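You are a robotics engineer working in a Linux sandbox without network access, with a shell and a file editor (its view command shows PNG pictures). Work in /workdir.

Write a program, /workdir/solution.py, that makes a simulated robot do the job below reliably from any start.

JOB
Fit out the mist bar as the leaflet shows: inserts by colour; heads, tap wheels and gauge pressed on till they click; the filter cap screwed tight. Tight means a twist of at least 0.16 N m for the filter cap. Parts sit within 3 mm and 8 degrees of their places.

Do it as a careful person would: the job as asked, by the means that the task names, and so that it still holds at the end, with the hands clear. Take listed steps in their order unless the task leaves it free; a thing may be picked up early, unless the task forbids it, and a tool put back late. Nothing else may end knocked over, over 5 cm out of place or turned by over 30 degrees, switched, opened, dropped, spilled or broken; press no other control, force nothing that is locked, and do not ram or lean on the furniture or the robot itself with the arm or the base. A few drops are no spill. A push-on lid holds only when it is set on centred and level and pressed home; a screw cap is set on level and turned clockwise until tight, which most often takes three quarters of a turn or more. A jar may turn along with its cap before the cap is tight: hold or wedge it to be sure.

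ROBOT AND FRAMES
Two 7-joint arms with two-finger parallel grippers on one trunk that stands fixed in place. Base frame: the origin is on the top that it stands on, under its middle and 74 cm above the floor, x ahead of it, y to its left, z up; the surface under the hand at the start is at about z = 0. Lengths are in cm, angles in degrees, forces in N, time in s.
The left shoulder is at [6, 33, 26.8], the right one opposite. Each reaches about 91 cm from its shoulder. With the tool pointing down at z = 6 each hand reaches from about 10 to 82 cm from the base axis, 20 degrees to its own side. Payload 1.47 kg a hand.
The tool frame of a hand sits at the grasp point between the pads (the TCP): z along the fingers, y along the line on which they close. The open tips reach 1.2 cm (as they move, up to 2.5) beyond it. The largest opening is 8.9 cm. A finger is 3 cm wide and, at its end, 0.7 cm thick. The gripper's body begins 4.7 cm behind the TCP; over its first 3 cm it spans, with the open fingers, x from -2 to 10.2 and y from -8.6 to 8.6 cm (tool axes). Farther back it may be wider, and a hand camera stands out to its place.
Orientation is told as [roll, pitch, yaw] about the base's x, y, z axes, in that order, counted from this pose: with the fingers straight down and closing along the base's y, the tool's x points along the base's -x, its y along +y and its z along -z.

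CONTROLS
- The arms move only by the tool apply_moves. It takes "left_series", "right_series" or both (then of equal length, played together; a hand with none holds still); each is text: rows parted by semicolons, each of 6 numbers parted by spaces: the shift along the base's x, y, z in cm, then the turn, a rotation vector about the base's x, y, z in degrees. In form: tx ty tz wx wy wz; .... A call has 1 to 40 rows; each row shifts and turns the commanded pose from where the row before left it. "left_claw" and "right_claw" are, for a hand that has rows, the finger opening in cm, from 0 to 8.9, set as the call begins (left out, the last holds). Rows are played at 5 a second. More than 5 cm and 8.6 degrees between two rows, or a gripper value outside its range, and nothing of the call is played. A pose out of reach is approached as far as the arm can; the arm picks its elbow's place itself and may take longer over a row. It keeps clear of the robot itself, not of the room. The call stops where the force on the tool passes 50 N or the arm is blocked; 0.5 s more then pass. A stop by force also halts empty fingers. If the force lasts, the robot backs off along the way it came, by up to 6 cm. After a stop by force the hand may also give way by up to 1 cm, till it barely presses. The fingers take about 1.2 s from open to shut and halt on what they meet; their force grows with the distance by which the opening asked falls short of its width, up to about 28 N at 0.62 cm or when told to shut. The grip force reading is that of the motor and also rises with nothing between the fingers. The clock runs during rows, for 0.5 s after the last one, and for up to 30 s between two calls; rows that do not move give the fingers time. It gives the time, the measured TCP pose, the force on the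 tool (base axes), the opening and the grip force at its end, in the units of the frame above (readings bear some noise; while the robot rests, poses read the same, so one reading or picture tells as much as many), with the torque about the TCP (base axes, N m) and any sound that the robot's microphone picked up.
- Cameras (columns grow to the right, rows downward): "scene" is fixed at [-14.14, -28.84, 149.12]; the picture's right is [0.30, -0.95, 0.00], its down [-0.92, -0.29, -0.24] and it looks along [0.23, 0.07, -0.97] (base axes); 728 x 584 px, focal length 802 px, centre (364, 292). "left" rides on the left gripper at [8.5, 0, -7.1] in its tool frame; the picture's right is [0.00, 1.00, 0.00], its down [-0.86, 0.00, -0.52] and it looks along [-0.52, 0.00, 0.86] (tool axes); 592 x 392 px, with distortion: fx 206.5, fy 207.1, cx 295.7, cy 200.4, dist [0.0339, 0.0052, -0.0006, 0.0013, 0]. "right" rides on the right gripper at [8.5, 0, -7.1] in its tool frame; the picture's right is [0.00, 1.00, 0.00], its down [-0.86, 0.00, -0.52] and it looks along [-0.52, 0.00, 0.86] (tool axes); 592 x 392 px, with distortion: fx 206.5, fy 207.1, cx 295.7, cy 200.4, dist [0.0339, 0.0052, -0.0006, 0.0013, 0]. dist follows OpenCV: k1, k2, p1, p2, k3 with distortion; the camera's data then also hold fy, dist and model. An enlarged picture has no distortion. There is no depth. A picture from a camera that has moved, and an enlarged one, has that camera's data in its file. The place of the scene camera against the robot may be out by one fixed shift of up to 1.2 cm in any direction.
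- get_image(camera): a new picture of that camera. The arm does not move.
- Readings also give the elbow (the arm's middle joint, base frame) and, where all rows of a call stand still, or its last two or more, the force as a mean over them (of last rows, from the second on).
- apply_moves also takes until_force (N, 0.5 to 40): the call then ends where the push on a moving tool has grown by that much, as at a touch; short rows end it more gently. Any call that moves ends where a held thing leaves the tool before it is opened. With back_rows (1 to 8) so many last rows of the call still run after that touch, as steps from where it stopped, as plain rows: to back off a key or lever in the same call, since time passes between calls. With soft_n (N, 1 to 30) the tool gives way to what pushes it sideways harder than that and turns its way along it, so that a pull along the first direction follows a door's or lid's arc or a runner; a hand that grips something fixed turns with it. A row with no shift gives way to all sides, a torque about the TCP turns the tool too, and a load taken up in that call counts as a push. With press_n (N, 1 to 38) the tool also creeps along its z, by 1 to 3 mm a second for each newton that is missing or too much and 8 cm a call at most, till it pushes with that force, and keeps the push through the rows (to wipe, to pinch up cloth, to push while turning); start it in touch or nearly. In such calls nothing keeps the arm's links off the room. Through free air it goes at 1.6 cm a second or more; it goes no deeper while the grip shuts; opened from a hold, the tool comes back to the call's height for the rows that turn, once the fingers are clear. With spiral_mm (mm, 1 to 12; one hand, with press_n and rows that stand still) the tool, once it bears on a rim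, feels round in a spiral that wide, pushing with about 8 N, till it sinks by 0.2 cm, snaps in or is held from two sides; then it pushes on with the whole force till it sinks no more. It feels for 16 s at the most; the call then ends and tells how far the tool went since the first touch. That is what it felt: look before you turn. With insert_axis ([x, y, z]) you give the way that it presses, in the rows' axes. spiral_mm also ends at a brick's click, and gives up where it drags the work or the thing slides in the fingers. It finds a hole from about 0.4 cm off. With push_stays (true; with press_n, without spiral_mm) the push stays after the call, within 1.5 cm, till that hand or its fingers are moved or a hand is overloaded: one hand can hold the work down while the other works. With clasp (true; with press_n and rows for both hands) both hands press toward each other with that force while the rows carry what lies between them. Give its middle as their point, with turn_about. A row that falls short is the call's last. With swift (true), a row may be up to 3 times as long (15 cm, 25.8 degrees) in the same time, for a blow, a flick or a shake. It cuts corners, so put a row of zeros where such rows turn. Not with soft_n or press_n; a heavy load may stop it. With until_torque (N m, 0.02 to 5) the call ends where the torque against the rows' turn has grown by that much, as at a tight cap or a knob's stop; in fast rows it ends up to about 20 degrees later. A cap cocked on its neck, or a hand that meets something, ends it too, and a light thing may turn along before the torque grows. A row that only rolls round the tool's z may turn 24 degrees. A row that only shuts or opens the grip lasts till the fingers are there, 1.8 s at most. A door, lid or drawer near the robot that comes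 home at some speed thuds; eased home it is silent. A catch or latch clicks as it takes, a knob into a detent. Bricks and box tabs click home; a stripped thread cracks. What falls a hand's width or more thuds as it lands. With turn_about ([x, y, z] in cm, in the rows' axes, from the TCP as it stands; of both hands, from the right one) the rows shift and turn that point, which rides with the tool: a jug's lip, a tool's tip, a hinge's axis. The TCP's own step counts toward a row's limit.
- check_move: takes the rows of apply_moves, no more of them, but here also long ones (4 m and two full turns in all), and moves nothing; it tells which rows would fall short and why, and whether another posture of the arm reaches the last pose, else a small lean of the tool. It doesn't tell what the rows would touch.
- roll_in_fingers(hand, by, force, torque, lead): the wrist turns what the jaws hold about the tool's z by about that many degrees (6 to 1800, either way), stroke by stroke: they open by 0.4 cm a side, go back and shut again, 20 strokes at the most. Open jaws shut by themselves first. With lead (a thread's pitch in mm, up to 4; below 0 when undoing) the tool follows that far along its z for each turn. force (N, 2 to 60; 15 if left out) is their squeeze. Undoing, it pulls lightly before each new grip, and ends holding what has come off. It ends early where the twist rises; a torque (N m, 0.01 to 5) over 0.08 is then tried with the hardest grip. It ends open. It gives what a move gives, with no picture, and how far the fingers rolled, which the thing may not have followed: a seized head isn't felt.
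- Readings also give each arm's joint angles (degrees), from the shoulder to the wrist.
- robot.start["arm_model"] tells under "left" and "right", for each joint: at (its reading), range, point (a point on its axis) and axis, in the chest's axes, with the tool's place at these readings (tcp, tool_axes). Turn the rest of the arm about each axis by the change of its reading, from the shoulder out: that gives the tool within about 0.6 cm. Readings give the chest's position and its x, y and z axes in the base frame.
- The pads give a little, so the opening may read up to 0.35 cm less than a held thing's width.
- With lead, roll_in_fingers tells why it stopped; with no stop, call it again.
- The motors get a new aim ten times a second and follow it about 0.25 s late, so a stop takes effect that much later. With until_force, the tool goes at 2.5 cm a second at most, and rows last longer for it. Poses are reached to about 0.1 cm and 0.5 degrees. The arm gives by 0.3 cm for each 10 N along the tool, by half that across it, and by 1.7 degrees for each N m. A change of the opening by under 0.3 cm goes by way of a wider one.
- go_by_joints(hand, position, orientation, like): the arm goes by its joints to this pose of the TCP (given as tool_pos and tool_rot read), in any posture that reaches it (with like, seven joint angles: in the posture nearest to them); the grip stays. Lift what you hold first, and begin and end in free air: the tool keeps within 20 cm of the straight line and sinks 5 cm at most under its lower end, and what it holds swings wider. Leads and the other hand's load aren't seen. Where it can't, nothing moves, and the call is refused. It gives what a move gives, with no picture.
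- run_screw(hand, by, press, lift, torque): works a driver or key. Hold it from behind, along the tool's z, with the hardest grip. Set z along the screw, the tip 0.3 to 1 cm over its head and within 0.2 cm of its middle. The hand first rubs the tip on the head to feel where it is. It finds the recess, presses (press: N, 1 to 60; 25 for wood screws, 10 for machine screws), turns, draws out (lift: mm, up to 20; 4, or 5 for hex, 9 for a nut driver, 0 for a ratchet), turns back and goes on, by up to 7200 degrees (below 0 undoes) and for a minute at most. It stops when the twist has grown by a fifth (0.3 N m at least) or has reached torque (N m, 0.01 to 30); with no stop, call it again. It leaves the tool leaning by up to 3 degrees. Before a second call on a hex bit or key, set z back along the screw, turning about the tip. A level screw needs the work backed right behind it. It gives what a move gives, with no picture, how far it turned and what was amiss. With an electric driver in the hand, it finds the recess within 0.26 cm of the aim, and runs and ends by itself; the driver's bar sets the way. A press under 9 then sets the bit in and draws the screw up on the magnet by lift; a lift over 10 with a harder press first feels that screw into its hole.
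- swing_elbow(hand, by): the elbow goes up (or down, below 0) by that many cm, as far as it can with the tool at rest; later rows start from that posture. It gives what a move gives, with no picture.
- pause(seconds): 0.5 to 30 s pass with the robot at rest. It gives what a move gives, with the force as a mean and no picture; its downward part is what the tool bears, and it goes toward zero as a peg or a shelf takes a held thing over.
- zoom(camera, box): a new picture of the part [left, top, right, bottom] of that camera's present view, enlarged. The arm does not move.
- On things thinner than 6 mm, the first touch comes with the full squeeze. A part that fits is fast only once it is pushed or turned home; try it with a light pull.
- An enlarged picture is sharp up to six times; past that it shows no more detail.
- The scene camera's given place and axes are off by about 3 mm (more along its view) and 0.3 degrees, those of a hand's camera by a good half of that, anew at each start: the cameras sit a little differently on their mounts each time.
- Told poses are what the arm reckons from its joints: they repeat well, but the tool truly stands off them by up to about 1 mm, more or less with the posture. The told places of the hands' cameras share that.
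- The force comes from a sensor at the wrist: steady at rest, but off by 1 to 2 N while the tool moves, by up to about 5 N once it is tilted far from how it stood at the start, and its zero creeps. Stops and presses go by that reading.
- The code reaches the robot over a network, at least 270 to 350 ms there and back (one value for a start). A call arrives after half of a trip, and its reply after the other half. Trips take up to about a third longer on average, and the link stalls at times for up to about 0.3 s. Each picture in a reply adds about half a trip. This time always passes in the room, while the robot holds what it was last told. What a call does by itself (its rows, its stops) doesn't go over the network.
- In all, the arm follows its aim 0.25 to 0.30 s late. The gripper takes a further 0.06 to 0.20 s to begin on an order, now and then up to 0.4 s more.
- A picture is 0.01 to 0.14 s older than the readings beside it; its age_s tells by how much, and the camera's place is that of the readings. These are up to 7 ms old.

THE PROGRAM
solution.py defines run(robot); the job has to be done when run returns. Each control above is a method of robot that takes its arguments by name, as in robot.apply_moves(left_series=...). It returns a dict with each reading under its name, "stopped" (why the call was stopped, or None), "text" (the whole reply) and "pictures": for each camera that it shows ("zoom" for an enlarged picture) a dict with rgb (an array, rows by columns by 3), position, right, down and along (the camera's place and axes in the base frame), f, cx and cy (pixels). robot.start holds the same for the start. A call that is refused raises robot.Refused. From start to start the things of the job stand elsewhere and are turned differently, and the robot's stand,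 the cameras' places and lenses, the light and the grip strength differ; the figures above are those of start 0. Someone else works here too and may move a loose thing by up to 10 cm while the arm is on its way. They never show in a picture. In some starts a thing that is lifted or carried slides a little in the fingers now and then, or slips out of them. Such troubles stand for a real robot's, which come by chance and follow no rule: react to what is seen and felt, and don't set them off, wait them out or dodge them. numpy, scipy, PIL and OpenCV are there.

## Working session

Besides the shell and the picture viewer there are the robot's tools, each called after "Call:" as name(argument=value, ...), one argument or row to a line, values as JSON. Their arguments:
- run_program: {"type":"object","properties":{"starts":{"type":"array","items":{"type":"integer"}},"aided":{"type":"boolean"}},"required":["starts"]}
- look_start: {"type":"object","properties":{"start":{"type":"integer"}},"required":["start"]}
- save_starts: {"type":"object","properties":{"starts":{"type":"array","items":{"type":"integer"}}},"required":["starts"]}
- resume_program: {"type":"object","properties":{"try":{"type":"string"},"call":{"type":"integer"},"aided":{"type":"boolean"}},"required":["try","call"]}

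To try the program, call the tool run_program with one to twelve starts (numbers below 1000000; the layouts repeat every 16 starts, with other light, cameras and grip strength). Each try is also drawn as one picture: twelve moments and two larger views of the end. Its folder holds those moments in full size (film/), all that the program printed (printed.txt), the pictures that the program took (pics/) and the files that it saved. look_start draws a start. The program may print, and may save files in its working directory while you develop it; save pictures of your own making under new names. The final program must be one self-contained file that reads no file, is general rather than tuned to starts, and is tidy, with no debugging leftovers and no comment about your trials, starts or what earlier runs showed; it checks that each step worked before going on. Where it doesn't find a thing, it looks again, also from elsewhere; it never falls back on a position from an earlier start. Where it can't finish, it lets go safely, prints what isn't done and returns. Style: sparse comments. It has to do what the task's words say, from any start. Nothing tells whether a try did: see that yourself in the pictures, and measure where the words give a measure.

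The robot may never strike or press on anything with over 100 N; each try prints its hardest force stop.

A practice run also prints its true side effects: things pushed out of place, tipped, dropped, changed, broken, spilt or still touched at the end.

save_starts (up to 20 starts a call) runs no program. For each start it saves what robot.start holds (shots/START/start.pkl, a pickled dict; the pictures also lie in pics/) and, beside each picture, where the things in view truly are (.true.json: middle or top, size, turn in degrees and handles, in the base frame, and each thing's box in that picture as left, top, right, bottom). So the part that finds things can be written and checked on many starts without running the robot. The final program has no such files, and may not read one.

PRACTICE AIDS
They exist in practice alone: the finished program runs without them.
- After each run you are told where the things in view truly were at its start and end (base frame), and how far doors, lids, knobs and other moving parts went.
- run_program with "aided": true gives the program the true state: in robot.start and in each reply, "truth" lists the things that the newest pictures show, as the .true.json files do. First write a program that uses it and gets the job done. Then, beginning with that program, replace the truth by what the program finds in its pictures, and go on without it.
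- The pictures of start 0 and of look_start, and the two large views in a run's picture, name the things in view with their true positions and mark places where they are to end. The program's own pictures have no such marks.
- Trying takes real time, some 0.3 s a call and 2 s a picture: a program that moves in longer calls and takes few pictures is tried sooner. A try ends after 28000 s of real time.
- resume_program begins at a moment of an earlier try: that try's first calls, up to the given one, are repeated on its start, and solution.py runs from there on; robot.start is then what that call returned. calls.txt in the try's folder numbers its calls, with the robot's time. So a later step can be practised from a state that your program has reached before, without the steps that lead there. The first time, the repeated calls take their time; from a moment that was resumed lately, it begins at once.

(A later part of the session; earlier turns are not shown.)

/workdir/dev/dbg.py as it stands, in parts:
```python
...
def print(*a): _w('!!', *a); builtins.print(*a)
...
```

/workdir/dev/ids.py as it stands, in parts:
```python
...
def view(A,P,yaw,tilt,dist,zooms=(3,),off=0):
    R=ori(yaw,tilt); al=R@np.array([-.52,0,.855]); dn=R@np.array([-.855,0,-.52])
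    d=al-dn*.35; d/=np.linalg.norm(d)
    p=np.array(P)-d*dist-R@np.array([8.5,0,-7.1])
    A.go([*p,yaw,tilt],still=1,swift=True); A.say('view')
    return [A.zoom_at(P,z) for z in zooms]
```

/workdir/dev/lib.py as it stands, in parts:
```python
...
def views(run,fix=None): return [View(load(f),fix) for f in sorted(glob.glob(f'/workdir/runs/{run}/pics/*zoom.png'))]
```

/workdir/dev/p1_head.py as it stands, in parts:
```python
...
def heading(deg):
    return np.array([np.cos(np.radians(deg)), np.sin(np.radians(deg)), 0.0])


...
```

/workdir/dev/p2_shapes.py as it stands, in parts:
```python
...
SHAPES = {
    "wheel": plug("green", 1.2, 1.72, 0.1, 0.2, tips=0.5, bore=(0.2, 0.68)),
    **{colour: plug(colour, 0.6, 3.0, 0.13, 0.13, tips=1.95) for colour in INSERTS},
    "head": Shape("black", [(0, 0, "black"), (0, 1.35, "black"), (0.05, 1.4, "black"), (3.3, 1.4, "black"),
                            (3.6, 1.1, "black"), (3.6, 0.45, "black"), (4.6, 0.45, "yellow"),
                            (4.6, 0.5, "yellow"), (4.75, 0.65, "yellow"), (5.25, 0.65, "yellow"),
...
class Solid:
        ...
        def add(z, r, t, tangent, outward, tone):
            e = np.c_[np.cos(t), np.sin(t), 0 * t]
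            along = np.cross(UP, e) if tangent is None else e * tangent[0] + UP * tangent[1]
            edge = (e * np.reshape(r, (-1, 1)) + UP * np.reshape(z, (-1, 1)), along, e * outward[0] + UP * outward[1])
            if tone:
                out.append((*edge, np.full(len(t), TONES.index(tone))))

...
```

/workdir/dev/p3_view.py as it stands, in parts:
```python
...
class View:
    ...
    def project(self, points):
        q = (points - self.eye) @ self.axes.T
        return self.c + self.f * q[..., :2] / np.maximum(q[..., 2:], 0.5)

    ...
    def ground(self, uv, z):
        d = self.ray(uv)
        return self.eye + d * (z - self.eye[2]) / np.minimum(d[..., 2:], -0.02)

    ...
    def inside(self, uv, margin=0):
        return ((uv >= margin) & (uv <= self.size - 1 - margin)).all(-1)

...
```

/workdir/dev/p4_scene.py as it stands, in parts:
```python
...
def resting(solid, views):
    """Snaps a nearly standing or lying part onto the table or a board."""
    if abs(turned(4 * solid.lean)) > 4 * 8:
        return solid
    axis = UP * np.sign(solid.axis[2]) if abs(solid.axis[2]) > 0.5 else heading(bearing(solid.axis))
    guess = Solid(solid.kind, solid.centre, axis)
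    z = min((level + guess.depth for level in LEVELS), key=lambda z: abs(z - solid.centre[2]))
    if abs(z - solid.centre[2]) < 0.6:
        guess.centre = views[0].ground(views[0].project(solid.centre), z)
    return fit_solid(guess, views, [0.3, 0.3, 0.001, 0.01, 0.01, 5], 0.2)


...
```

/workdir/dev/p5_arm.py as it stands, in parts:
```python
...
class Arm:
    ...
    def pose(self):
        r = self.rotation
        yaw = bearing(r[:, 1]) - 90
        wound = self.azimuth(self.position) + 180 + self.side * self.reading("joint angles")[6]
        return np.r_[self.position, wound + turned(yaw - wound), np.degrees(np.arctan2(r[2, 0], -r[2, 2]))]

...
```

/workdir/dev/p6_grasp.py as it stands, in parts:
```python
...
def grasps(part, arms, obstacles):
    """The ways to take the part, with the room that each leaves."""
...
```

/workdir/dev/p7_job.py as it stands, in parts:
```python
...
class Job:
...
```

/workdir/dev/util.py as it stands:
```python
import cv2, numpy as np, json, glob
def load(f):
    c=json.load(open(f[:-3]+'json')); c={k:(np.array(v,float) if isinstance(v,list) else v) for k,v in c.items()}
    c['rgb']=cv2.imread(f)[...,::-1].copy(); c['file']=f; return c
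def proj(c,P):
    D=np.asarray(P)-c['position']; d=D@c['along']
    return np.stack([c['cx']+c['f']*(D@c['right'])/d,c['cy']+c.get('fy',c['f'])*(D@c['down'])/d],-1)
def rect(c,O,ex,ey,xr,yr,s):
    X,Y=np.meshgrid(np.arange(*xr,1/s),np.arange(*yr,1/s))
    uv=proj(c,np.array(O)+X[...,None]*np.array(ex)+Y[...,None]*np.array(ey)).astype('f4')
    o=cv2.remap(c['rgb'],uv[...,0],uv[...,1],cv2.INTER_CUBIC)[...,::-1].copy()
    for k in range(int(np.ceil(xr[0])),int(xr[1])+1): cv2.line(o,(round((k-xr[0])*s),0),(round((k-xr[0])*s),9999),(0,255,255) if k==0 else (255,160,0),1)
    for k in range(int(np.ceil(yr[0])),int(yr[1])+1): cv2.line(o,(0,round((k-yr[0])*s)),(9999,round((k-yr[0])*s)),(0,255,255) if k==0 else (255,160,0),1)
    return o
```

```bash
cd /workdir/dev; cat p7_job.py dbg.py
```

```text
# ---------------------------------------------------------------- the job

TRAVEL_FLOOR = 6.5  # above any loose part
CAP_TWIST, CAP_PITCH_MM, CAP_SEAT = 0.24, 2, 4.6


@dataclass
class Slot:
    kind: str
    x: float
    y: float
    mouth: float  # height at which the part begins to go on
    clicks: bool = False


def slots(bar):
    """The places in the leaflet's order."""
    row = [(k - 2) * PITCH for k in range(5)]
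    return ([Slot("wheel", STEM_ROW, y, STEM_TOP, True) for y in row]
            + [Slot(colour, 0, y, SOCKET_TOP) for colour, y in zip(bar.colours, row)]
            + [Slot("head", 0, y, SOCKET_TOP, True) for y in row]
            + [Slot("gauge", *GAUGE_STEM, STEM_TOP, True), Slot("screen", *NECK, NECK_TOP), Slot("cap", *NECK, NECK_TOP)])


class Job:
    def __init__(self, robot):
        self.arms = [Arm(robot, name) for name in ("left", "right")]
        self.furniture = [pillar(arm.base, r, height) for arm in self.arms for r, height in ((6.5, 1), (5, 24))]
        self.furniture.append(pillar(np.array([-2.0, 0, 0]), 5, 40))
        self.bar, self.loose, self.fitted, self.overview = None, [], [], []
        self.last_seen = {}

    @property
    def fixtures(self):
        return self.furniture + self.fitted + (self.bar.blocks() if self.bar else [])

    def obstacles(self, without=None):
        return self.fixtures + [part for part in self.loose if part is not without]

    # moving

    def route(self, arm, start, goal, gap, held):
        """Waypoints over everything on the way, as low as that allows; None where there is no way."""
        obstacles = self.obstacles()
        for height, detour in itertools.product((11, 13.5, 16, 20, 26, 34), (False, True)):
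            ends = [np.r_[p[:2], max(p[2], height), p[3:]] for p in (start, goal)]
            turns = [np.r_[(arm.base + 28 * heading(arm.azimuth(p)))[:2], p[2:]] for p in ends]
            stops = ends[:1] + turns * detour + ends[1:]
            steps = [ends[0]]
            for stop in stops[1:]:
                steps += arm.path(steps[-1], stop, 3, 12)
            if all(arm.clearance(p, gap, obstacles, held, TRAVEL_FLOOR) > 0.8 and arm.within_reach(p)
                   for p in steps[2:-1]) and all(arm.clearance(p, gap, [], held, TRAVEL_FLOOR) > 0.8 for p in ends):
                stops = [start] + stops + [goal]
                return [b for a, b in zip(stops, stops[1:]) if np.abs(a - b).max() > 0.01] or [goal]
        return None

    def travel(self, arm, goal, gap=None):
        for other in self.arms:
            if other is not arm:
                self.park(other)
        arm.parked = False
        self.move(arm, np.array(goal, float), gap)

    def move(self, arm, goal, gap=None):
        stops = self.route(arm, arm.pose, goal, max(arm.gap, gap or 0), arm.held)
        if stops is None:
            raise Stuck(f"the {arm.name} arm has no clear way")
        arm.go(*stops, gap=gap)

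    def park(self, arm):
        if not arm.parked:
            self.move(arm, np.r_[arm.base + [24, 21 * arm.side, 32], 90 * arm.side + 45, 0])
            arm.parked = True

    # looking

    def look(self, arm, point, yaw, tilt=0, distance=22, zoom=2.2):
        """A picture of the point from the free viewpoint that is nearest to the one asked for."""
        options = itertools.product(range(-180, 180, 15), {tilt, 0, 20, -15, -25}, (0, 5, 12))
        for turn, lean, farther in sorted(options, key=lambda o: abs(o[0]) + 2 * abs(o[1] - tilt) + 6 * o[2]):
            pose = arm.viewpoint(point, yaw + turn, lean, distance + farther)
            if arm.within_reach(pose) and arm.clearance(pose, arm.gap, self.obstacles(), floor=TRAVEL_FLOOR) > 1.2:
                self.travel(arm, pose)
                view = arm.picture(point, zoom)
                view.fixtures = self.fixtures
                return view
        raise Stuck("there is no free viewpoint")

    def nearest_arm(self, point):
        return min(self.arms, key=lambda arm: flat(point, arm.base))

    def survey(self):
        for x in (35, 46, 26):
            views = {arm: [self.look(arm, np.array([x, arm.side * y, 0]), 90 * arm.side, 7, 46, 1.8)
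                           for y in (59, 42, 25, 8)] for arm in self.arms}
            self.overview = sum(views.values(), [])
            self.bar = find_bar(self.overview)
            if self.bar:
                break
        else:
            raise Stuck("the bar was not found")
        self.furniture += find_leaflet(self.overview, self.bar) + find_cloth(self.overview)
        for arm in reversed(self.arms):
            views[arm] += [self.look(arm, self.bar.at(-2, 2 * arm.side, BAR_TOP), self.bar.yaw + arm.side * yaw, 0, 26, 2)
                           for yaw in (90, 180)]
            for view in views[arm]:
                view.fix = arm.fix
            self.bar, _ = fit_bar(self.bar, views[arm], 1.0, 0.6, fix=arm.fix)
        for view in self.overview:
            view.fixtures = self.fixtures
        self.loose = find_parts(self.overview, SHAPES)

    def update(self, view):
        """Brings the list of loose parts in line with a new picture; returns the parts that it shows."""
        found = find_parts([view], SHAPES)
        self.loose = [p for p in self.loose if not -1 < match(p, [view], 0.45).score < 0.1 or view.masked[view.pixels(view.project(p.centre))]]
        for part in found:
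            if part.score > 0.45 and not any(flat(part.centre, known.centre) < 1.5 for known in self.loose):
                self.loose.append(part)
        return found

    def search(self, kind):
        """Looks over the table, beginning where the part was last, until one of its kind shows."""
        last = self.last_seen.get(kind, self.bar.origin)
        grid = [np.array([x, y, 0.0]) for x in (14, 34, 54) for y in self.bar.origin[1] + np.arange(-54, 60, 16)]
        for point in [last * [1, 1, 0]] + sorted(grid, key=lambda point: flat(point, last)):
            arm = self.nearest_arm(point)
            try:
                self.update(self.look(arm, point, 90 * arm.side, 7, 32, 1.8))
            except Stuck:
                continue
            if any(part.kind == kind for part in self.loose):
                return
        raise LookupError(f"no {kind} part was found")

    def examine(self, arm, part, yaw):
        """Measures a loose part from close by, and from two sides unless it plainly stands."""
        self.last_seen[part.kind] = part.centre
        views = [self.look(arm, part.centre, yaw)]
        found = [p for p in self.update(views[0]) if p.kind == part.kind and flat(p.centre, part.centre) < 1.5]
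        self.loose = [p for p in self.loose if p is not part]
        if not found:
            raise Stuck(f"the {part.kind} part is not where it was")
        solid = fit_solid(found[0], views, [0.4, 0.4, 0.5, 20, 20, 20], 0.4)
        solid = fit_solid(solid, views, [0.4, 0.4, 0.5, 20, 20, 20], 0.25)
        self.loose.append(solid)
        if solid.lean > 8 or solid.score < 0.7:
            for side in (0, 180):
                views.append(self.look(arm, solid.centre, bearing(solid.axis) + side, -30, 24, 3))
        guesses = [solid] + [solid.flipped()] * (solid.lean > 60 and part.kind in ("head", "gauge"))
        best = max((fit_solid(s, views, [0.4, 0.4, 0.5, 20, 20, 20], 0.4) for s in guesses), key=lambda s: s.score)
        if best.shape.bore:
            low, high = (hollowness(best, views, height) for height in (0, best.shape.height))
            if (0.12 if high is None else high) > (0.12 if low is None else low):
                best = fit_solid(best.flipped(), views, [0.2, 0.2, 0.2, 5, 5, 5], 0.2)
        self.loose[-1] = resting(best, views)
        return self.loose[-1]

    # picking up and setting down

    def fitting_yaw(self, arm, slot):
        return self.bar.yaw + (-90 if slot.kind == "cap" else 90 * arm.side)

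    def serves(self, arm, slot):
        return arm.within_reach(np.r_[self.bar.at(slot.x, slot.y, 13), self.fitting_yaw(arm, slot), 0])

    def direct(self, grasp, slot):
        return grasp.final_tilt == 0 and grasp.held.axis[2] < -0.99 and self.serves(grasp.arm, slot)

    def ranked_grasps(self, part, slot):
        def merit(grasp):
            arm = grasp.arm
            fitting = np.r_[self.bar.at(slot.x, slot.y), self.fitting_yaw(arm, slot), 0]
            return grasp.merit + 1.5 * self.direct(grasp, slot) - 0.002 * abs(arm.twist(grasp.pose) - arm.twist(fitting))

        return sorted((g for g in grasps(part, self.arms, self.obstacles(part)) if g.room > 0), key=merit, reverse=True)

    def resting_place(self, arm, held, tilt, start, slot, keep_off=()):
        """A level, free spot within reach of an arm that serves the slot; returns the pose for it."""
        points = np.array([(x, y, 0.0) for x in np.arange(16, 50, 1.5) for y in np.arange(-56, 56, 1.5)])
        obstacles = self.obstacles() + list(keep_off)
        free = np.min([thing.distance(points + UP * 0.5) for thing in obstacles], axis=0) - held.shape.radius
        handy = np.any([np.abs(np.linalg.norm(points - a.base, axis=1) - 41) < 19 for a in self.arms if self.serves(a, slot)], axis=0)
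        keep = handy & (free > 3)
        cost = (np.linalg.norm(points[keep, :2] - start[:2], axis=1) / 30 - np.minimum(free[keep], 6) / 3
                + 8 * np.maximum(roughness(self.overview, points[keep]), 0.2))
        gap = 2 * held.shape.radius + 1.4
        for point in points[keep][np.argsort(cost)[:80]]:
            twists = (60, 300, 90, 270, 40, 320) if tilt > 35 else range(30, 360, 30)
            for twist in sorted(twists, key=lambda twist: abs(twist - arm.twist(start))):
                pose = pose_for(held, point, arm.azimuth(point) + twist, tilt)
                if arm.within_reach(pose) and arm.clearance(pose, gap, obstacles) > 1.0:
                    stops = self.route(arm, start, pose, gap, held)
                    if stops and (abs(tilt) < 10 or arm.reaches(start, *stops)):
                        return pose
        raise Stuck("there is no free spot to set a part down")

    def pick(self, grasp, part):
        arm = grasp.arm
        self.travel(arm, grasp.pose + np.r_[0, 0, part.centre[2] + part.depth + 3.3 - grasp.pose[2], 0, 0].clip(0), grasp.gap)
        if arm.feel(grasp.pose, 4):
            if arm.position[2] - grasp.pose[2] > 0.65:
                raise Stuck("the fingers met something on the way down")
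            arm.play([np.r_[0, 0, 0.08, 0, 0, 0]])
        arm.grip(0)
        planned = Solid(part.kind, part.centre, arm.rotation @ grasp.held.axis)
        arm.held = planned.moved(arm.rotation.T, -arm.position @ arm.rotation)
        arm.held.centre[1] = 0
        if not arm.holding():
            arm.held = None
            arm.grip(grasp.gap)
            raise Stuck(f"the grip missed the {part.kind} part")
        self.loose.remove(part)

    def measure_held(self, arm, view):
        """Finds how the part sits in the fingers; it may have slid since it was gripped."""
        expected, best = arm.carried(), None
        axes = arm.rotation
        for slide, turn in ((0, 0), (0.5, 0), (-0.5, 0), (0, 15), (0, -15), (1.0, 0), (0, 30), (0, -30)):
            guess = Solid(expected.kind, expected.centre - slide * UP, spin(axes[:, 1] * np.radians(turn)) @ expected.axis)
            solid = fit_solid(guess, [view], [0.25, 0.15, 0.25, 1, 5, 1], 0.4, axes)
            if best is None or solid.score > best.score + 0.05:
                best = solid
            if best.score > 0.7:
                break
        if best.score > 0.4:
            arm.held = best.moved(axes.T, -arm.position @ axes)
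        return best.score > 0.4

    def release(self, arm, extra):
        load = max(arm.reading("ft_force")[2], 0)
        arm.held = None
        arm.play([np.r_[0, 0, GIVE * load, 0, 0, 0]] + [np.zeros(6)] * 4, arm.gap + extra)

    def set_down(self, arm, pose):
        self.travel(arm, pose + [0, 0, LEVELS[1] + 1.2, 0, 0])
        point = arm.carried().centre * [1, 1, 0]
        self.measure_held(arm, arm.picture(arm.carried().centre, 2.5))
        pose = pose_for(arm.held, point, pose[3], float(np.clip(level_tilt(arm.held, pose[4]), LOWEST_TILT - 3, HIGHEST_TILT + 3)))
        arm.go(pose + [0, 0, LEVELS[1] + 0.7, 0, 0])
        arm.feel(pose - [0, 0, 0.4, 0, 0], 2.5, 0.2)
        self.loose.append(arm.carried())
        self.release(arm, 1.4)

    # fitting

    def align(self, arm, slot, height):
        """Measures the held part and the bar in one picture; returns the pose with its foot on the slot at z = 0."""
        yaw = self.fitting_yaw(arm, slot)
        self.travel(arm, pose_for(arm.held, self.bar.at(slot.x, slot.y, height), yaw, level_tilt(arm.held, 0)))
        view = arm.picture(arm.carried().at(0), 1.9)
        bar, share = fit_bar(self.bar, [view], 1.0, 0.5, self.fitted + [arm.carried()], view.fix)
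        if share < 0.4:
            bar, view.fix = self.bar, arm.fix
        if not self.measure_held(arm, view):
            raise Stuck(f"the {slot.kind} part does not sit well in the fingers")
        tilt = level_tilt(arm.held, 0)
        if abs(tilt) > 15:
            raise Stuck(f"the {slot.kind} part has turned in the fingers")
        return pose_for(arm.held, bar.at(slot.x, slot.y), yaw, tilt)

    def enter(self, arm, slot):
        """Brings the held part past the slot's mouth; returns the pose with its foot at z = 0."""
        top = max([slot.mouth] + [p.at(p.shape.height)[2] for p in self.fitted if flat(p.centre, self.bar.at(slot.x, slot.y)) < 1])
        depth = 0.15 if slot.kind == "cap" else 0.55
        for aside in (0, 0, 0.15, -0.15, 0.3, -0.3):
            pose = self.align(arm, slot, top + 2)
            pose[:3] += aside * heading(pose[3])
            arm.play(arm.rows([pose + [0, 0, top + 0.6, 0, 0]], 1, 3, rest=1))
            arm.feel(pose + [0, 0, slot.mouth - depth - 0.3, 0, 0], 7 if slot.clicks else 4, 0.3)
            if not arm.holding():
                raise Stuck(f"the {slot.kind} part left the fingers")
            if arm.position[2] - pose[2] < slot.mouth - depth:
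                return np.r_[arm.position[:2], pose[2:]]
            arm.go(pose + [0, 0, top + 2, 0, 0])
        raise Stuck(f"the {slot.kind} part does not go on")

    def clicked(self, arm):
        return any("snap" in sound or "click" in sound for sound in arm.heard)

    def press_home(self, arm, slot):
        """Presses on the part's top with the closed fingertips."""
        top = self.bar.at(slot.x, slot.y, BAR_TOP + SHAPES[slot.kind].height + tip_reach(0))
        pose = np.r_[arm.position[:2], top[2], arm.pose[3], 0]
        arm.go(pose + [0, 0, 2.5, 0, 0])
        arm.grip(0)
        arm.feel(pose - [0, 0, 1.0, 0, 0], 26, 0.2)
        home = self.clicked(arm) or arm.position[2] < pose[2] + 0.12
        arm.go(pose + [0, 0, 2.5, 0, 0])
        return home

    def screw(self, arm, pose):
        """Turns the cap on under a light push, then rolls it until the twist is reached."""
        turn = np.r_[0, 0, 0, 0, 0, -10]
        arm.play([turn] * int(min(arm.twist(arm.pose) - 25, 200) / 10), press_n=5, until_torque=CAP_TWIST)
        arm.held = None
        for _ in range(4):
            arm.call("roll_in_fingers", hand=arm.name, by=1080, force=30, torque=CAP_TWIST, lead=CAP_PITCH_MM)
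            if "torque asked" in arm.state["text"]:
                return arm.position[2] - pose[2] < CAP_SEAT + 0.3
        return False

    def fit(self, arm, slot):
        arm.heard.clear()
        pose = self.enter(arm, slot)
        seat = CAP_SEAT if slot.kind == "cap" else BAR_TOP
        if slot.kind == "cap":
            home = self.screw(arm, pose)
        else:
            arm.feel(pose + [0, 0, seat - (0.75 if slot.clicks else 0.3), 0, 0], 17 if slot.clicks else 4, 0.25)
            self.release(arm, 0.9)
            home = not slot.clicks or self.clicked(arm) or self.press_home(arm, slot)
        self.fitted.append(standing(slot.kind, self.bar.at(slot.x, slot.y, seat)))
        return home

    def attempt(self, slot):
        """Takes a part one step toward the slot; true once it is fitted."""
        if not any(part.kind == slot.kind for part in self.loose):
            self.search(slot.kind)
        target = self.bar.at(slot.x, slot.y)
        parts = sorted((p for p in self.loose if p.kind == slot.kind),
                       key=lambda p: 0.02 * flat(p.centre, target) + 2 * (p.lean > 8) + 4 * (p.score < 0.45))
        plans = ((part, self.ranked_grasps(part, slot)) for part in parts)
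        part, options = next((plan for plan in plans if plan[1]), (parts[0], []))
        arm = options[0].arm if options else self.nearest_arm(part.centre)
        part = self.examine(arm, part, options[0].pose[3] if options else 90 * arm.side)
        for grasp in self.ranked_grasps(part, slot)[:12]:
            arm = grasp.arm
            stops = self.route(arm, arm.pose, grasp.pose, grasp.gap, None)
            routine = grasp.pose[4] == 0 and 21 < flat(grasp.pose, arm.base) < 66
            if stops and (routine or arm.reaches(*stops)):
                break
        else:
            raise Stuck(f"there is no way to grip the {slot.kind} part")
        self.pick(grasp, part)
        if self.direct(grasp, slot):
            return self.fit(arm, slot)
        self.set_down(arm, self.resting_place(arm, arm.held, grasp.final_tilt, arm.pose, slot))
        return None

    def recover(self, slot):
        """Empties the hands."""
        for arm in self.arms:
            if arm.holding():
                self.set_down(arm, self.resting_place(arm, arm.held, level_tilt(arm.held, arm.pose[4]), arm.pose, slot))
            elif arm.held:
                self.last_seen[arm.held.kind] = arm.position
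                arm.held = None

    def fill(self, slot):
        for _ in range(8):
            try:
                outcome = self.attempt(slot)
                if outcome is not None:
                    return outcome
            except Stuck as trouble:
                print(trouble)
                self.recover(slot)
        return False


def run(robot):
    job = Job(robot)
    job.survey()
    for slot in slots(job.bar):
        if not job.fill(slot):
            print(f"Not done: {slot}")
    for arm in job.arms:
        job.park(arm)


import builtins, traceback, time as _t
_log = open('log.txt', 'w')
def _f(v):
    if isinstance(v, Solid): return f"<{v.kind} {_f(v.centre)} l{v.lean:.1f} h{bearing(v.axis):.0f} s{v.score:.2f}>"
    if isinstance(v, Bar): return f"<bar {_f(v.origin[:2])} {v.yaw:.2f}>"
    if isinstance(v, Grasp): return f"<{v.arm.name} {_f(v.pose)} gap{v.gap:.1f} fin{v.final_tilt} room{v.room:.2f} held{_f(v.held.centre)}>"
    if isinstance(v, Slot): return f"<{v.kind} y{v.y:.1f}>"
    if isinstance(v, Arm): return v.name[0].upper()
    if isinstance(v, (View, Job)): return ''
    if isinstance(v, (np.ndarray, list, tuple)): return '[' + ' '.join(_f(x) for x in v) + ']'
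    if isinstance(v, (float, np.floating)): return f"{v:.2f}"
    return str(v)
def _w(*a): builtins.print(*a, file=_log, flush=True)
def print(*a): _w('!!', *a); builtins.print(*a)
def _trace(owner, name, after=None):
    f = getattr(owner, name) if owner else globals()[name]
    def g(*a, **k):
        r = f(*a, **k)
        _w(name, *(after(r, *a) if after else [_f(x) for x in a] + ['->', _f(r)]))
        return r
    setattr(owner, name, g) if owner else globals().__setitem__(name, g)
_n = [0]; _call = Arm.call; _pic = Arm.picture; _reach = Arm.reaches
def _c(s, control, **k):
    r = _call(s, control, **k); _n[0] += 1; st = s.state
    ex = [l[:110] for l in st['text'].split('\n') if l and not l.startswith(('left_', 'right_', 'left j', 'right j', 'chest', 'clock'))]
    _w(f"  #{_n[0]} {st['clock']} {_f(s)} {_f(s.pose)} F{st[s.name+'_ft_force']} g{s.gap}", {a: b for a, b in k.items() if 'series' not in a and a != 'swift'} or '', ex or '')
    return r
def _p(s, *a):
    _n[0] += 1; _w(f"  #{_n[0]} pic"); return _pic(s, *a)
def _r(s, *a):
    _n[0] += 1; r = _reach(s, *a); _w(f"  #{_n[0]} check {r}"); return r
Arm.call = _c; Arm.picture = _p; Arm.reaches = _r
_trace(Job, 'survey', lambda r, j: [_f(j.bar), _f(j.loose), _f([a.fix * [1, 1, 1, 57, 57, 57] for a in j.arms])])
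for _k in ('examine', 'pick', 'resting_place', 'fit', 'press_home', 'search'): _trace(Job, _k)
_trace(Job, 'measure_held', lambda r, j, a, v: [r, _f(a.held), f'tilt {level_tilt(a.held, 0):.1f}'])
_trace(None, 'fit_bar', lambda r, *a: [_f(r), _f(a[1][0].fix * [1, 1, 1, 57, 57, 57])])
_trace(None, 'hollowness', lambda r, *a: [_f(r)])
_run = run
def run(robot):
    try: _run(robot)
    except Exception: _w(traceback.format_exc()); raise
```

```bash
cd /workdir/dev; cat lib.py truth.py t_plan.py t_det.py mont.py; ls ../runs; ls ../shots | head -30; nproc; free -g
```

```text
import glob,json,os
exec(''.join(open(f).read() for f in sorted(glob.glob('/workdir/dev/p[1-8]_*.py'))))
from util import load
from mont import mont
from truth import truth
def views(run,fix=None): return [View(load(f),fix) for f in sorted(glob.glob(f'/workdir/runs/{run}/pics/*zoom.png'))]
import json,glob,numpy as np,sys
def truth(k):
    out=[]
    for f in sorted(glob.glob(f'/workdir/shots/{k}/pics/*.true.json'))+sorted(glob.glob(f'/workdir/runs/*_start{k}/pics/000*.true.json')):
        for t in json.load(open(f))['things']:
            if not any(t['name']==o['name'] and np.linalg.norm(np.subtract(t['centre'],o['centre']))<1 for o in out): out.append(t)
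    return out
if __name__=='__main__':
    for k in map(int,sys.argv[1:]):
        print(k,'; '.join(f"{t['name'].replace('flow insert','').replace('tap ','').replace('mist ','').replace('filter ','')} {t['centre']} "+(f"y{t['yaw']} t{t['tilt']}" if t['tilt'] or 'bar' in t['name'] else '') for t in sorted(truth(k),key=lambda t:t['name'])))
from t_det import *
import pickle,types
for run in sys.argv[1:]:
    k=int(run.split('start')[1]); A,V,bar,F=scene(run)
    job=Job(types.SimpleNamespace(start=pickle.load(open(f'/workdir/shots/{k%16}/start.pkl','rb'))))
    Arm.reaches=lambda *a:True
    job.bar=bar; job.overview=V; job.furniture+=find_leaflet(V,bar)+find_cloth(V); job.loose=[resting(p,V) for p in find_parts(V,SHAPES)]
    out=[]; t0=time.time()
    for slot in slots(bar):
        P=sorted([p for p in job.loose if p.kind==slot.kind],key=lambda p:0.02*flat(p.centre,bar.at(slot.x,slot.y))+2*(p.lean>8)+4*(p.score<.45))
        p,G=next(((p,G) for p in P for G in [job.ranked_grasps(p,slot)] if G),(P[0],[]))
        job.loose.remove(p)
        if not G: out.append(f'NONE {p.kind} {p.centre.round(0)} {p.lean:.0f}'); continue
        g=G[0]
        if not job.direct(g,slot):
            try: rp=job.resting_place(g.arm,g.held,g.final_tilt,g.pose,slot).round(0)
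            except Stuck: rp='NOSPOT'
            out.append(f'{p.kind} {g.arm.name[0]} {g.pose.round(0)} f{g.final_tilt} r{g.room:.2f} g{g.gap:.1f} -> {rp}')
        elif g.room<.3: out.append(f'tight {p.kind} {g.room:.2f}')
        if g and not job.route(g.arm,g.pose,pose_for(g.held,bar.at(slot.x,slot.y,7),job.fitting_yaw(g.arm,slot),0),3,g.held) and job.direct(g,slot): out.append(f'NOROUTE {p.kind} {g.pose.round(0)}')
        job.fitted.append(standing(slot.kind,bar.at(slot.x,slot.y,3)))
    print(run,round(time.time()-t0),'; '.join(out).replace('. ',' ').replace('  ',' '))
from lib import *
import sys,time,re
NAMES={'tap wheel':'wheel','mist head':'head','pressure gauge':'gauge','filter screen':'screen','filter cap':'cap'}
def kind(t): return NAMES.get(t['name'],t['name'].split()[0])
KIT={"wheel": 5, "red": 2, "blue": 2, "yellow": 1, "head": 5, "gauge": 1, "screen": 1, "cap": 1}
def scene(run,idx=(0,1,2,3,6,7,8,9)):
    A=views(run); V=[A[i] for i in idx]
    bar=find_bar(V); bar,q=fit_bar(bar,V,1.0,.6)
    global FIX; FIX=[]
    for half in (A[:6],A[6:]):
        fix=np.zeros(6)
        for v in half: v.fix=fix
        bar,q=fit_bar(bar,half,1.0,.6,fix=fix); FIX.append((bar.origin[:2].round(2).tolist(),round(float(bar.yaw),2),round(float(q),2),(fix*[1,1,1,57,57,57]).round(2).tolist()))
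    F=bar.blocks()+find_leaflet(V,bar)+find_cloth(V)+[pillar(np.array([6,s*33,0.]),r,h) for s in (1,-1) for r,h in ((6.5,1),(5,25))]
    for v in A: v.fixtures=F
    return A,V,bar,F
if __name__=='__main__':
  for run in sys.argv[1:]:
    t0=time.time(); k=int(run.split('start')[1])%16
    A,V,bar,F=scene(run); t1=time.time()
    P=find_parts(V,SHAPES); T=[t for t in truth(k) if 'bar' not in t['name']]
    print(run,FIX if os.environ.get('V') else '',round(time.time()-t1,1),end='')
    out=[];lo=1;err=0
    for kd in KIT:
        Q=[p for p in P if p.kind==kd]
        if len(Q)<KIT[kd]: out.append(f'MISSING {kd}')
        for i,p in enumerate(Q):
            t=min([t for t in T if kind(t)==kd],key=lambda t:flat(t['centre'],p.centre),default=None); d=flat(t['centre'],p.centre) if t else 99
            if d<2 and i<KIT[kd]:
                lo=min(lo,p.score); err=max(err,d)
                if abs(t['tilt']-p.lean)>20 or abs(t['centre'][2]-p.centre[2])>.6 or p.score<.5: out.append(f'({kd} {p.centre.round(1)} lean {p.lean:.0f}/{t["tilt"]} z{t["centre"][2]} {p.score:.2f})')
            elif i>=KIT[kd] or p.score<.6: out.append(f'{"extra" if i>=KIT[kd] else "?"} {kd} {p.centre.round(0)} l{p.lean:.0f} {p.score:.2f}')
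    print(f'   low {lo:.2f} err {err:.2f}','; '.join(out))
    ims=[]
    for v in V:
        c=np.einsum('khw,kc->hwc',v.tones,np.array([[0,255,0],[0,0,255],[255,0,0],[0,255,255],[255,0,255],[255,255,255]],'f4')).clip(0,255)
        ims.append((c*(1-.6*v.masked[...,None])*.8+.25*v.rgb[...,::-1]).clip(0,255).astype('u1'))
    mont(ims,4,460,305)
import cv2, numpy as np, sys
def mont(ims,cols=3,w=592,h=392,out='/tmp/m.png'):
    ims=[cv2.imread(i) if isinstance(i,str) else i for i in ims]
    ims=[cv2.resize(i,(w,h),interpolation=cv2.INTER_AREA) for i in ims]
    while len(ims)%cols: ims.append(np.zeros((h,w,3),'u1'))
    cv2.imwrite(out,np.vstack([np.hstack(ims[k:k+cols]) for k in range(0,len(ims),cols)]))
if __name__=='__main__': mont(sys.argv[3:],int(sys.argv[1]),int(sys.argv[2]),int(int(sys.argv[2])*392/592))
002_start1
003_start1
004_start1
005_start1
005_start10
006_start0
006_start1
006_start12
006_start14
006_start4
006_start6
006_start7
006_start8
007_start1
007_start14
007_start2
007_start4
008_start2
009_start2
010_start0
010_start1
010_start2
010_start3
010_start4
010_start5
010_start6
010_start7
0
1
10
11
12
13
14
15
2
3
4
5
6
7
8
9
2
               total        used        free      shared  buff/cache   available
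Mem:               3           0           3           0           0           3
Swap:              0           0           0
```

View /workdir/start0/pics/000_scene.png

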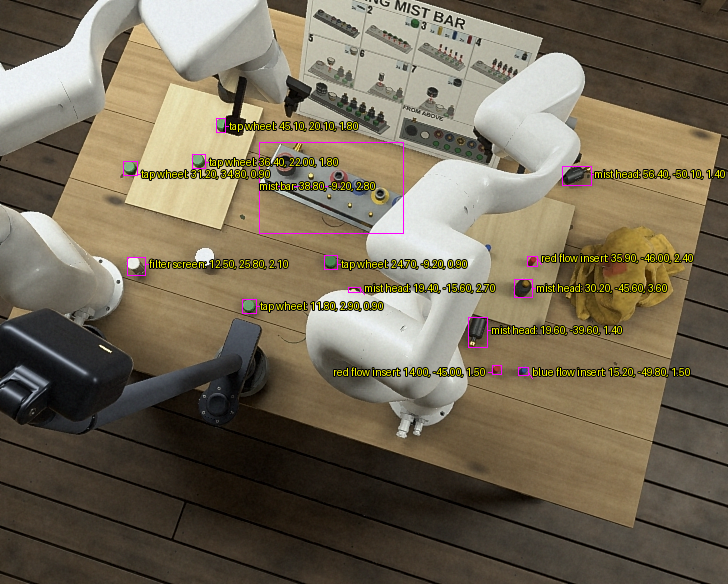

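```bash
cd /workdir/dev; python3 - <<'E'
import re
s=open('p4_scene.py').read()
s=s.replace("""    if abs(z - solid.centre[2]) < 0.6:
        guess.centre = views[0].ground(views[0].project(solid.centre), z)
""","""    views = [view for view in views if view.inside(view.project(solid.centre))]
    if views and abs(z - solid.centre[2]) < 0.6:
        guess.centre = views[0].ground(views[0].project(solid.centre), z)
""")
open('p4_scene.py','w').write(s)
E
cat > t_g.py <<'E'
from t_det import *
import pickle,types
k=0
job=Job(types.SimpleNamespace(start=pickle.load(open(f'/workdir/shots/{k%16}/start.pkl','rb'))))
for kind_ in ('head','wheel','red','screen','cap','gauge'):
  sh=SHAPES[kind_]
  p=Solid(kind_,np.array([30,-30,sh.radius]),heading(30))
  t0=time.time()
  G=sorted(grasps(p,job.arms,[]),key=lambda g:-g.merit)
  print(kind_,len(G),time.time()-t0)
  seen=set()
  for g in G:
    key=(g.pose[4],g.final_tilt)
    if key in seen: continue
    seen.add(key); print('  ',g.arm.name,g.pose.round(1),g.final_tilt,round(g.room,2),round(g.gap,1),g.held.centre.round(2),round(g.merit,2))
E
python3 t_g.py
```

```text
head 51 0.04482531547546387
   right [ 30.3 -29.8   3.4 210.  -30. ] 60 1.48 4.4 [0.7 0.  1.9] 2.76
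   right [ 30.2 -29.9   3.4 210.  -25. ] 65 1.48 4.4 [0.6 0.  1.9] 2.71
   right [ 30.2 -29.9   3.5 210.  -20. ] 70 1.6 4.4 [0.5 0.  2. ] 2.66
   right [ 30.1 -29.9   3.5 210.  -15. ] 75 1.74 4.4 [0.4 0.  2.1] 2.61
   left [ 30.7 -29.6   3.   30.   60. ] -30 1.42 4.4 [-1.   0.   1.5] 2.33
   left [ 30.7 -29.6   3.   30.   65. ] -25 1.51 4.4 [-1.1  0.   1.4] 2.28
   right [ 30.7 -29.3   2.9  44.   75. ] -15 1.5 5.2 [-1.2  0.   1.3] 2.04
wheel 23 0.03976273536682129
   right [ 31.2 -29.3   3.  210.  -15. ] 75 1.16 4.0 [-0.9  0.   2.1] 2.46
   right [ 31.4 -29.2   3.1 210.  -20. ] 70 1.16 4.0 [-0.9  0.   2.3] 2.11
   right [ 31.6 -28.5   2.4  44.   75. ] -15 1.0 4.3 [-0.6  0.   2.4] 1.17
red 51 0.04722023010253906
   right [ 31.4 -28.7   2.3  44.   75. ] -15 0.86 3.5 [-1.1  0.   2.3] 1.73
   right [ 31.1 -29.4   3.1 210.  -30. ] 60 1.09 2.8 [0.2 0.  2.8] 1.62
   right [ 30.8 -29.6   3.1 210.  -15. ] 75 1.14 2.8 [-0.2  0.   2.6] 1.58
   right [ 30.9 -29.5   3.1 210.  -20. ] 70 1.12 2.8 [-0.1  0.   2.7] 1.51
   left [ 31.9 -28.9   2.6  30.   65. ] -25 1.06 2.8 [-0.9  0.   2.8] 1.34
   left [ 31.4 -29.2   2.7  30.   60. ] -30 1.05 2.8 [-1.   0.   2.5] 1.33
screen 51 0.04160451889038086
   right [ 30.7 -29.6   3.3 210.  -30. ] 60 1.3 4.0 [0.3 0.  2.2] 2.75
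   right [ 31.2 -29.3   3.3 210.  -25. ] 65 1.36 4.0 [-0.4  0.   2.5] 2.7
   right [ 31.1 -29.3   3.4 210.  -20. ] 70 1.48 4.0 [-0.5  0.   2.5] 2.65
   right [ 30.8 -29.5   3.4 210.  -15. ] 75 1.6 4.0 [-0.3  0.   2.4] 2.6
   left [ 31.5 -29.2   2.9  30.   60. ] -30 1.25 4.0 [-0.6  0.   2.3] 2.33
   left [ 31.2 -29.3   2.8  30.   65. ] -25 1.32 4.0 [-0.9  0.   1.9] 2.28
   right [ 31.  -29.    2.7  44.   75. ] -15 1.33 5.0 [-1.1  0.   1.8] 2.04
cap 51 0.04283642768859863
   right [ 31.7 -29.    3.6 210.  -30. ] 60 2.07 6.5 [-1.1  0.   2. ] 2.74
   right [ 31.5 -29.1   3.6 210.  -25. ] 65 2.09 6.5 [-1.1  0.   1.8] 2.69
   right [ 31.4 -29.2   3.6 210.  -20. ] 70 2.11 6.5 [-1.1  0.   1.6] 2.64
   right [ 31.2 -29.3   3.5 210.  -15. ] 75 2.12 6.5 [-1.1  0.   1.4] 2.6
   left [ 31.6 -29.1   3.2  30.   60. ] -30 1.8 6.5 [0.3 0.  2. ] 2.33
   left [ 31.6 -29.1   3.1  30.   65. ] -25 1.81 6.5 [0.2 0.  2. ] 2.28
   right [ 31.3 -28.7   3.   44.   75. ] -15 1.55 7.2 [0.  0.  1.9] 2.03
gauge 51 0.03975343704223633
   right [ 31.4 -29.2   3.5 210.  -25. ] 65 1.66 5.2 [-0.8  0.   2.2] 2.54
   right [ 31.5 -29.1   3.4 210.  -30. ] 60 1.62 5.2 [-0.7  0.   2.3] 2.53
   right [ 31.5 -29.2   3.5 210.  -20. ] 70 1.77 5.2 [-1.   0.   2.2] 2.49
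   right [ 31.4 -29.2   3.6 210.  -15. ] 75 1.95 5.2 [-1.1  0.   2.2] 2.43
   left [ 31.7 -29.    2.9  30.   60. ] -30 1.4 5.2 [0.  0.  2.3] 2.16
   left [ 31.8 -29.    3.   30.   65. ] -25 1.56 5.2 [-0.2  0.   2.4] 2.04
   right [ 31.6 -28.5   2.9  44.   75. ] -15 1.5 5.5 [-0.5  0.   2.4] 1.8
```

```bash
cd /workdir/dev; (python3 t_plan.py 010_start0 010_start1 010_start2 010_start3 > /tmp/a.txt 2>&1 &  python3 t_plan.py 010_start4 010_start5 010_start6 010_start7 > /tmp/b.txt 2>&1; wait); cat /tmp/a.txt /tmp/b.txt
```

```text
010_start0 17 red r [ 14 -45  4 165 -15.] f-15 r1.32 g2.8 -> [ 19 -51  4 185 -15.]; head r [ 57 -50  3 130 -30.] f60 r1.48 g4.4 -> [ 47 -46  3 305 60.]; NONE head [ 20 -39  1.] 90; screen l [ 14 26  4 180 -25.] f-25 r0.53 g4.0 -> [ 19 18  4 159 -25.]
010_start1 78 yellow r [ 24 -1  3 -73 60.] f-30 r1.05 g2.8 -> NOSPOT; cap l [ 22 38  4 270 -15.] f-15 r0.79 g6.5 -> [ 26 54  4 285 -15.]
010_start2 20 wheel l [ 17 46  3 180 -15.] f-15 r1.14 g4.0 -> [ 17 53  3 181 -15.]
010_start3 19 NONE head [ 28 -39  1.] 90
010_start4 18 wheel l [ 25 65  3 267 -15.] f75 r1.16 g4.0 -> NOSPOT; NONE head [ 53 -12  1.] 90; cap l [ 16 46  4 315 -15.] f-15 r0.64 g6.5 -> [ 16 54  4 334 -15.]
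010_start5 17 yellow r [ 17 -32  4 255 -25.] f-25 r0.53 g2.8 -> [ 20 -24  4 270 -25.]; NOROUTE blue [ 26 -56  4 330  0.]; tight head 0.22
010_start6 24 wheel l [ 40 38  3 179 -15.] f75 r1.16 g4.0 -> NOSPOT
010_start7 18 wheel l [ 13 41  3 180 -25.] f-25 r0.58 g4.0 -> [ 16 53  3 184 -25.]
```

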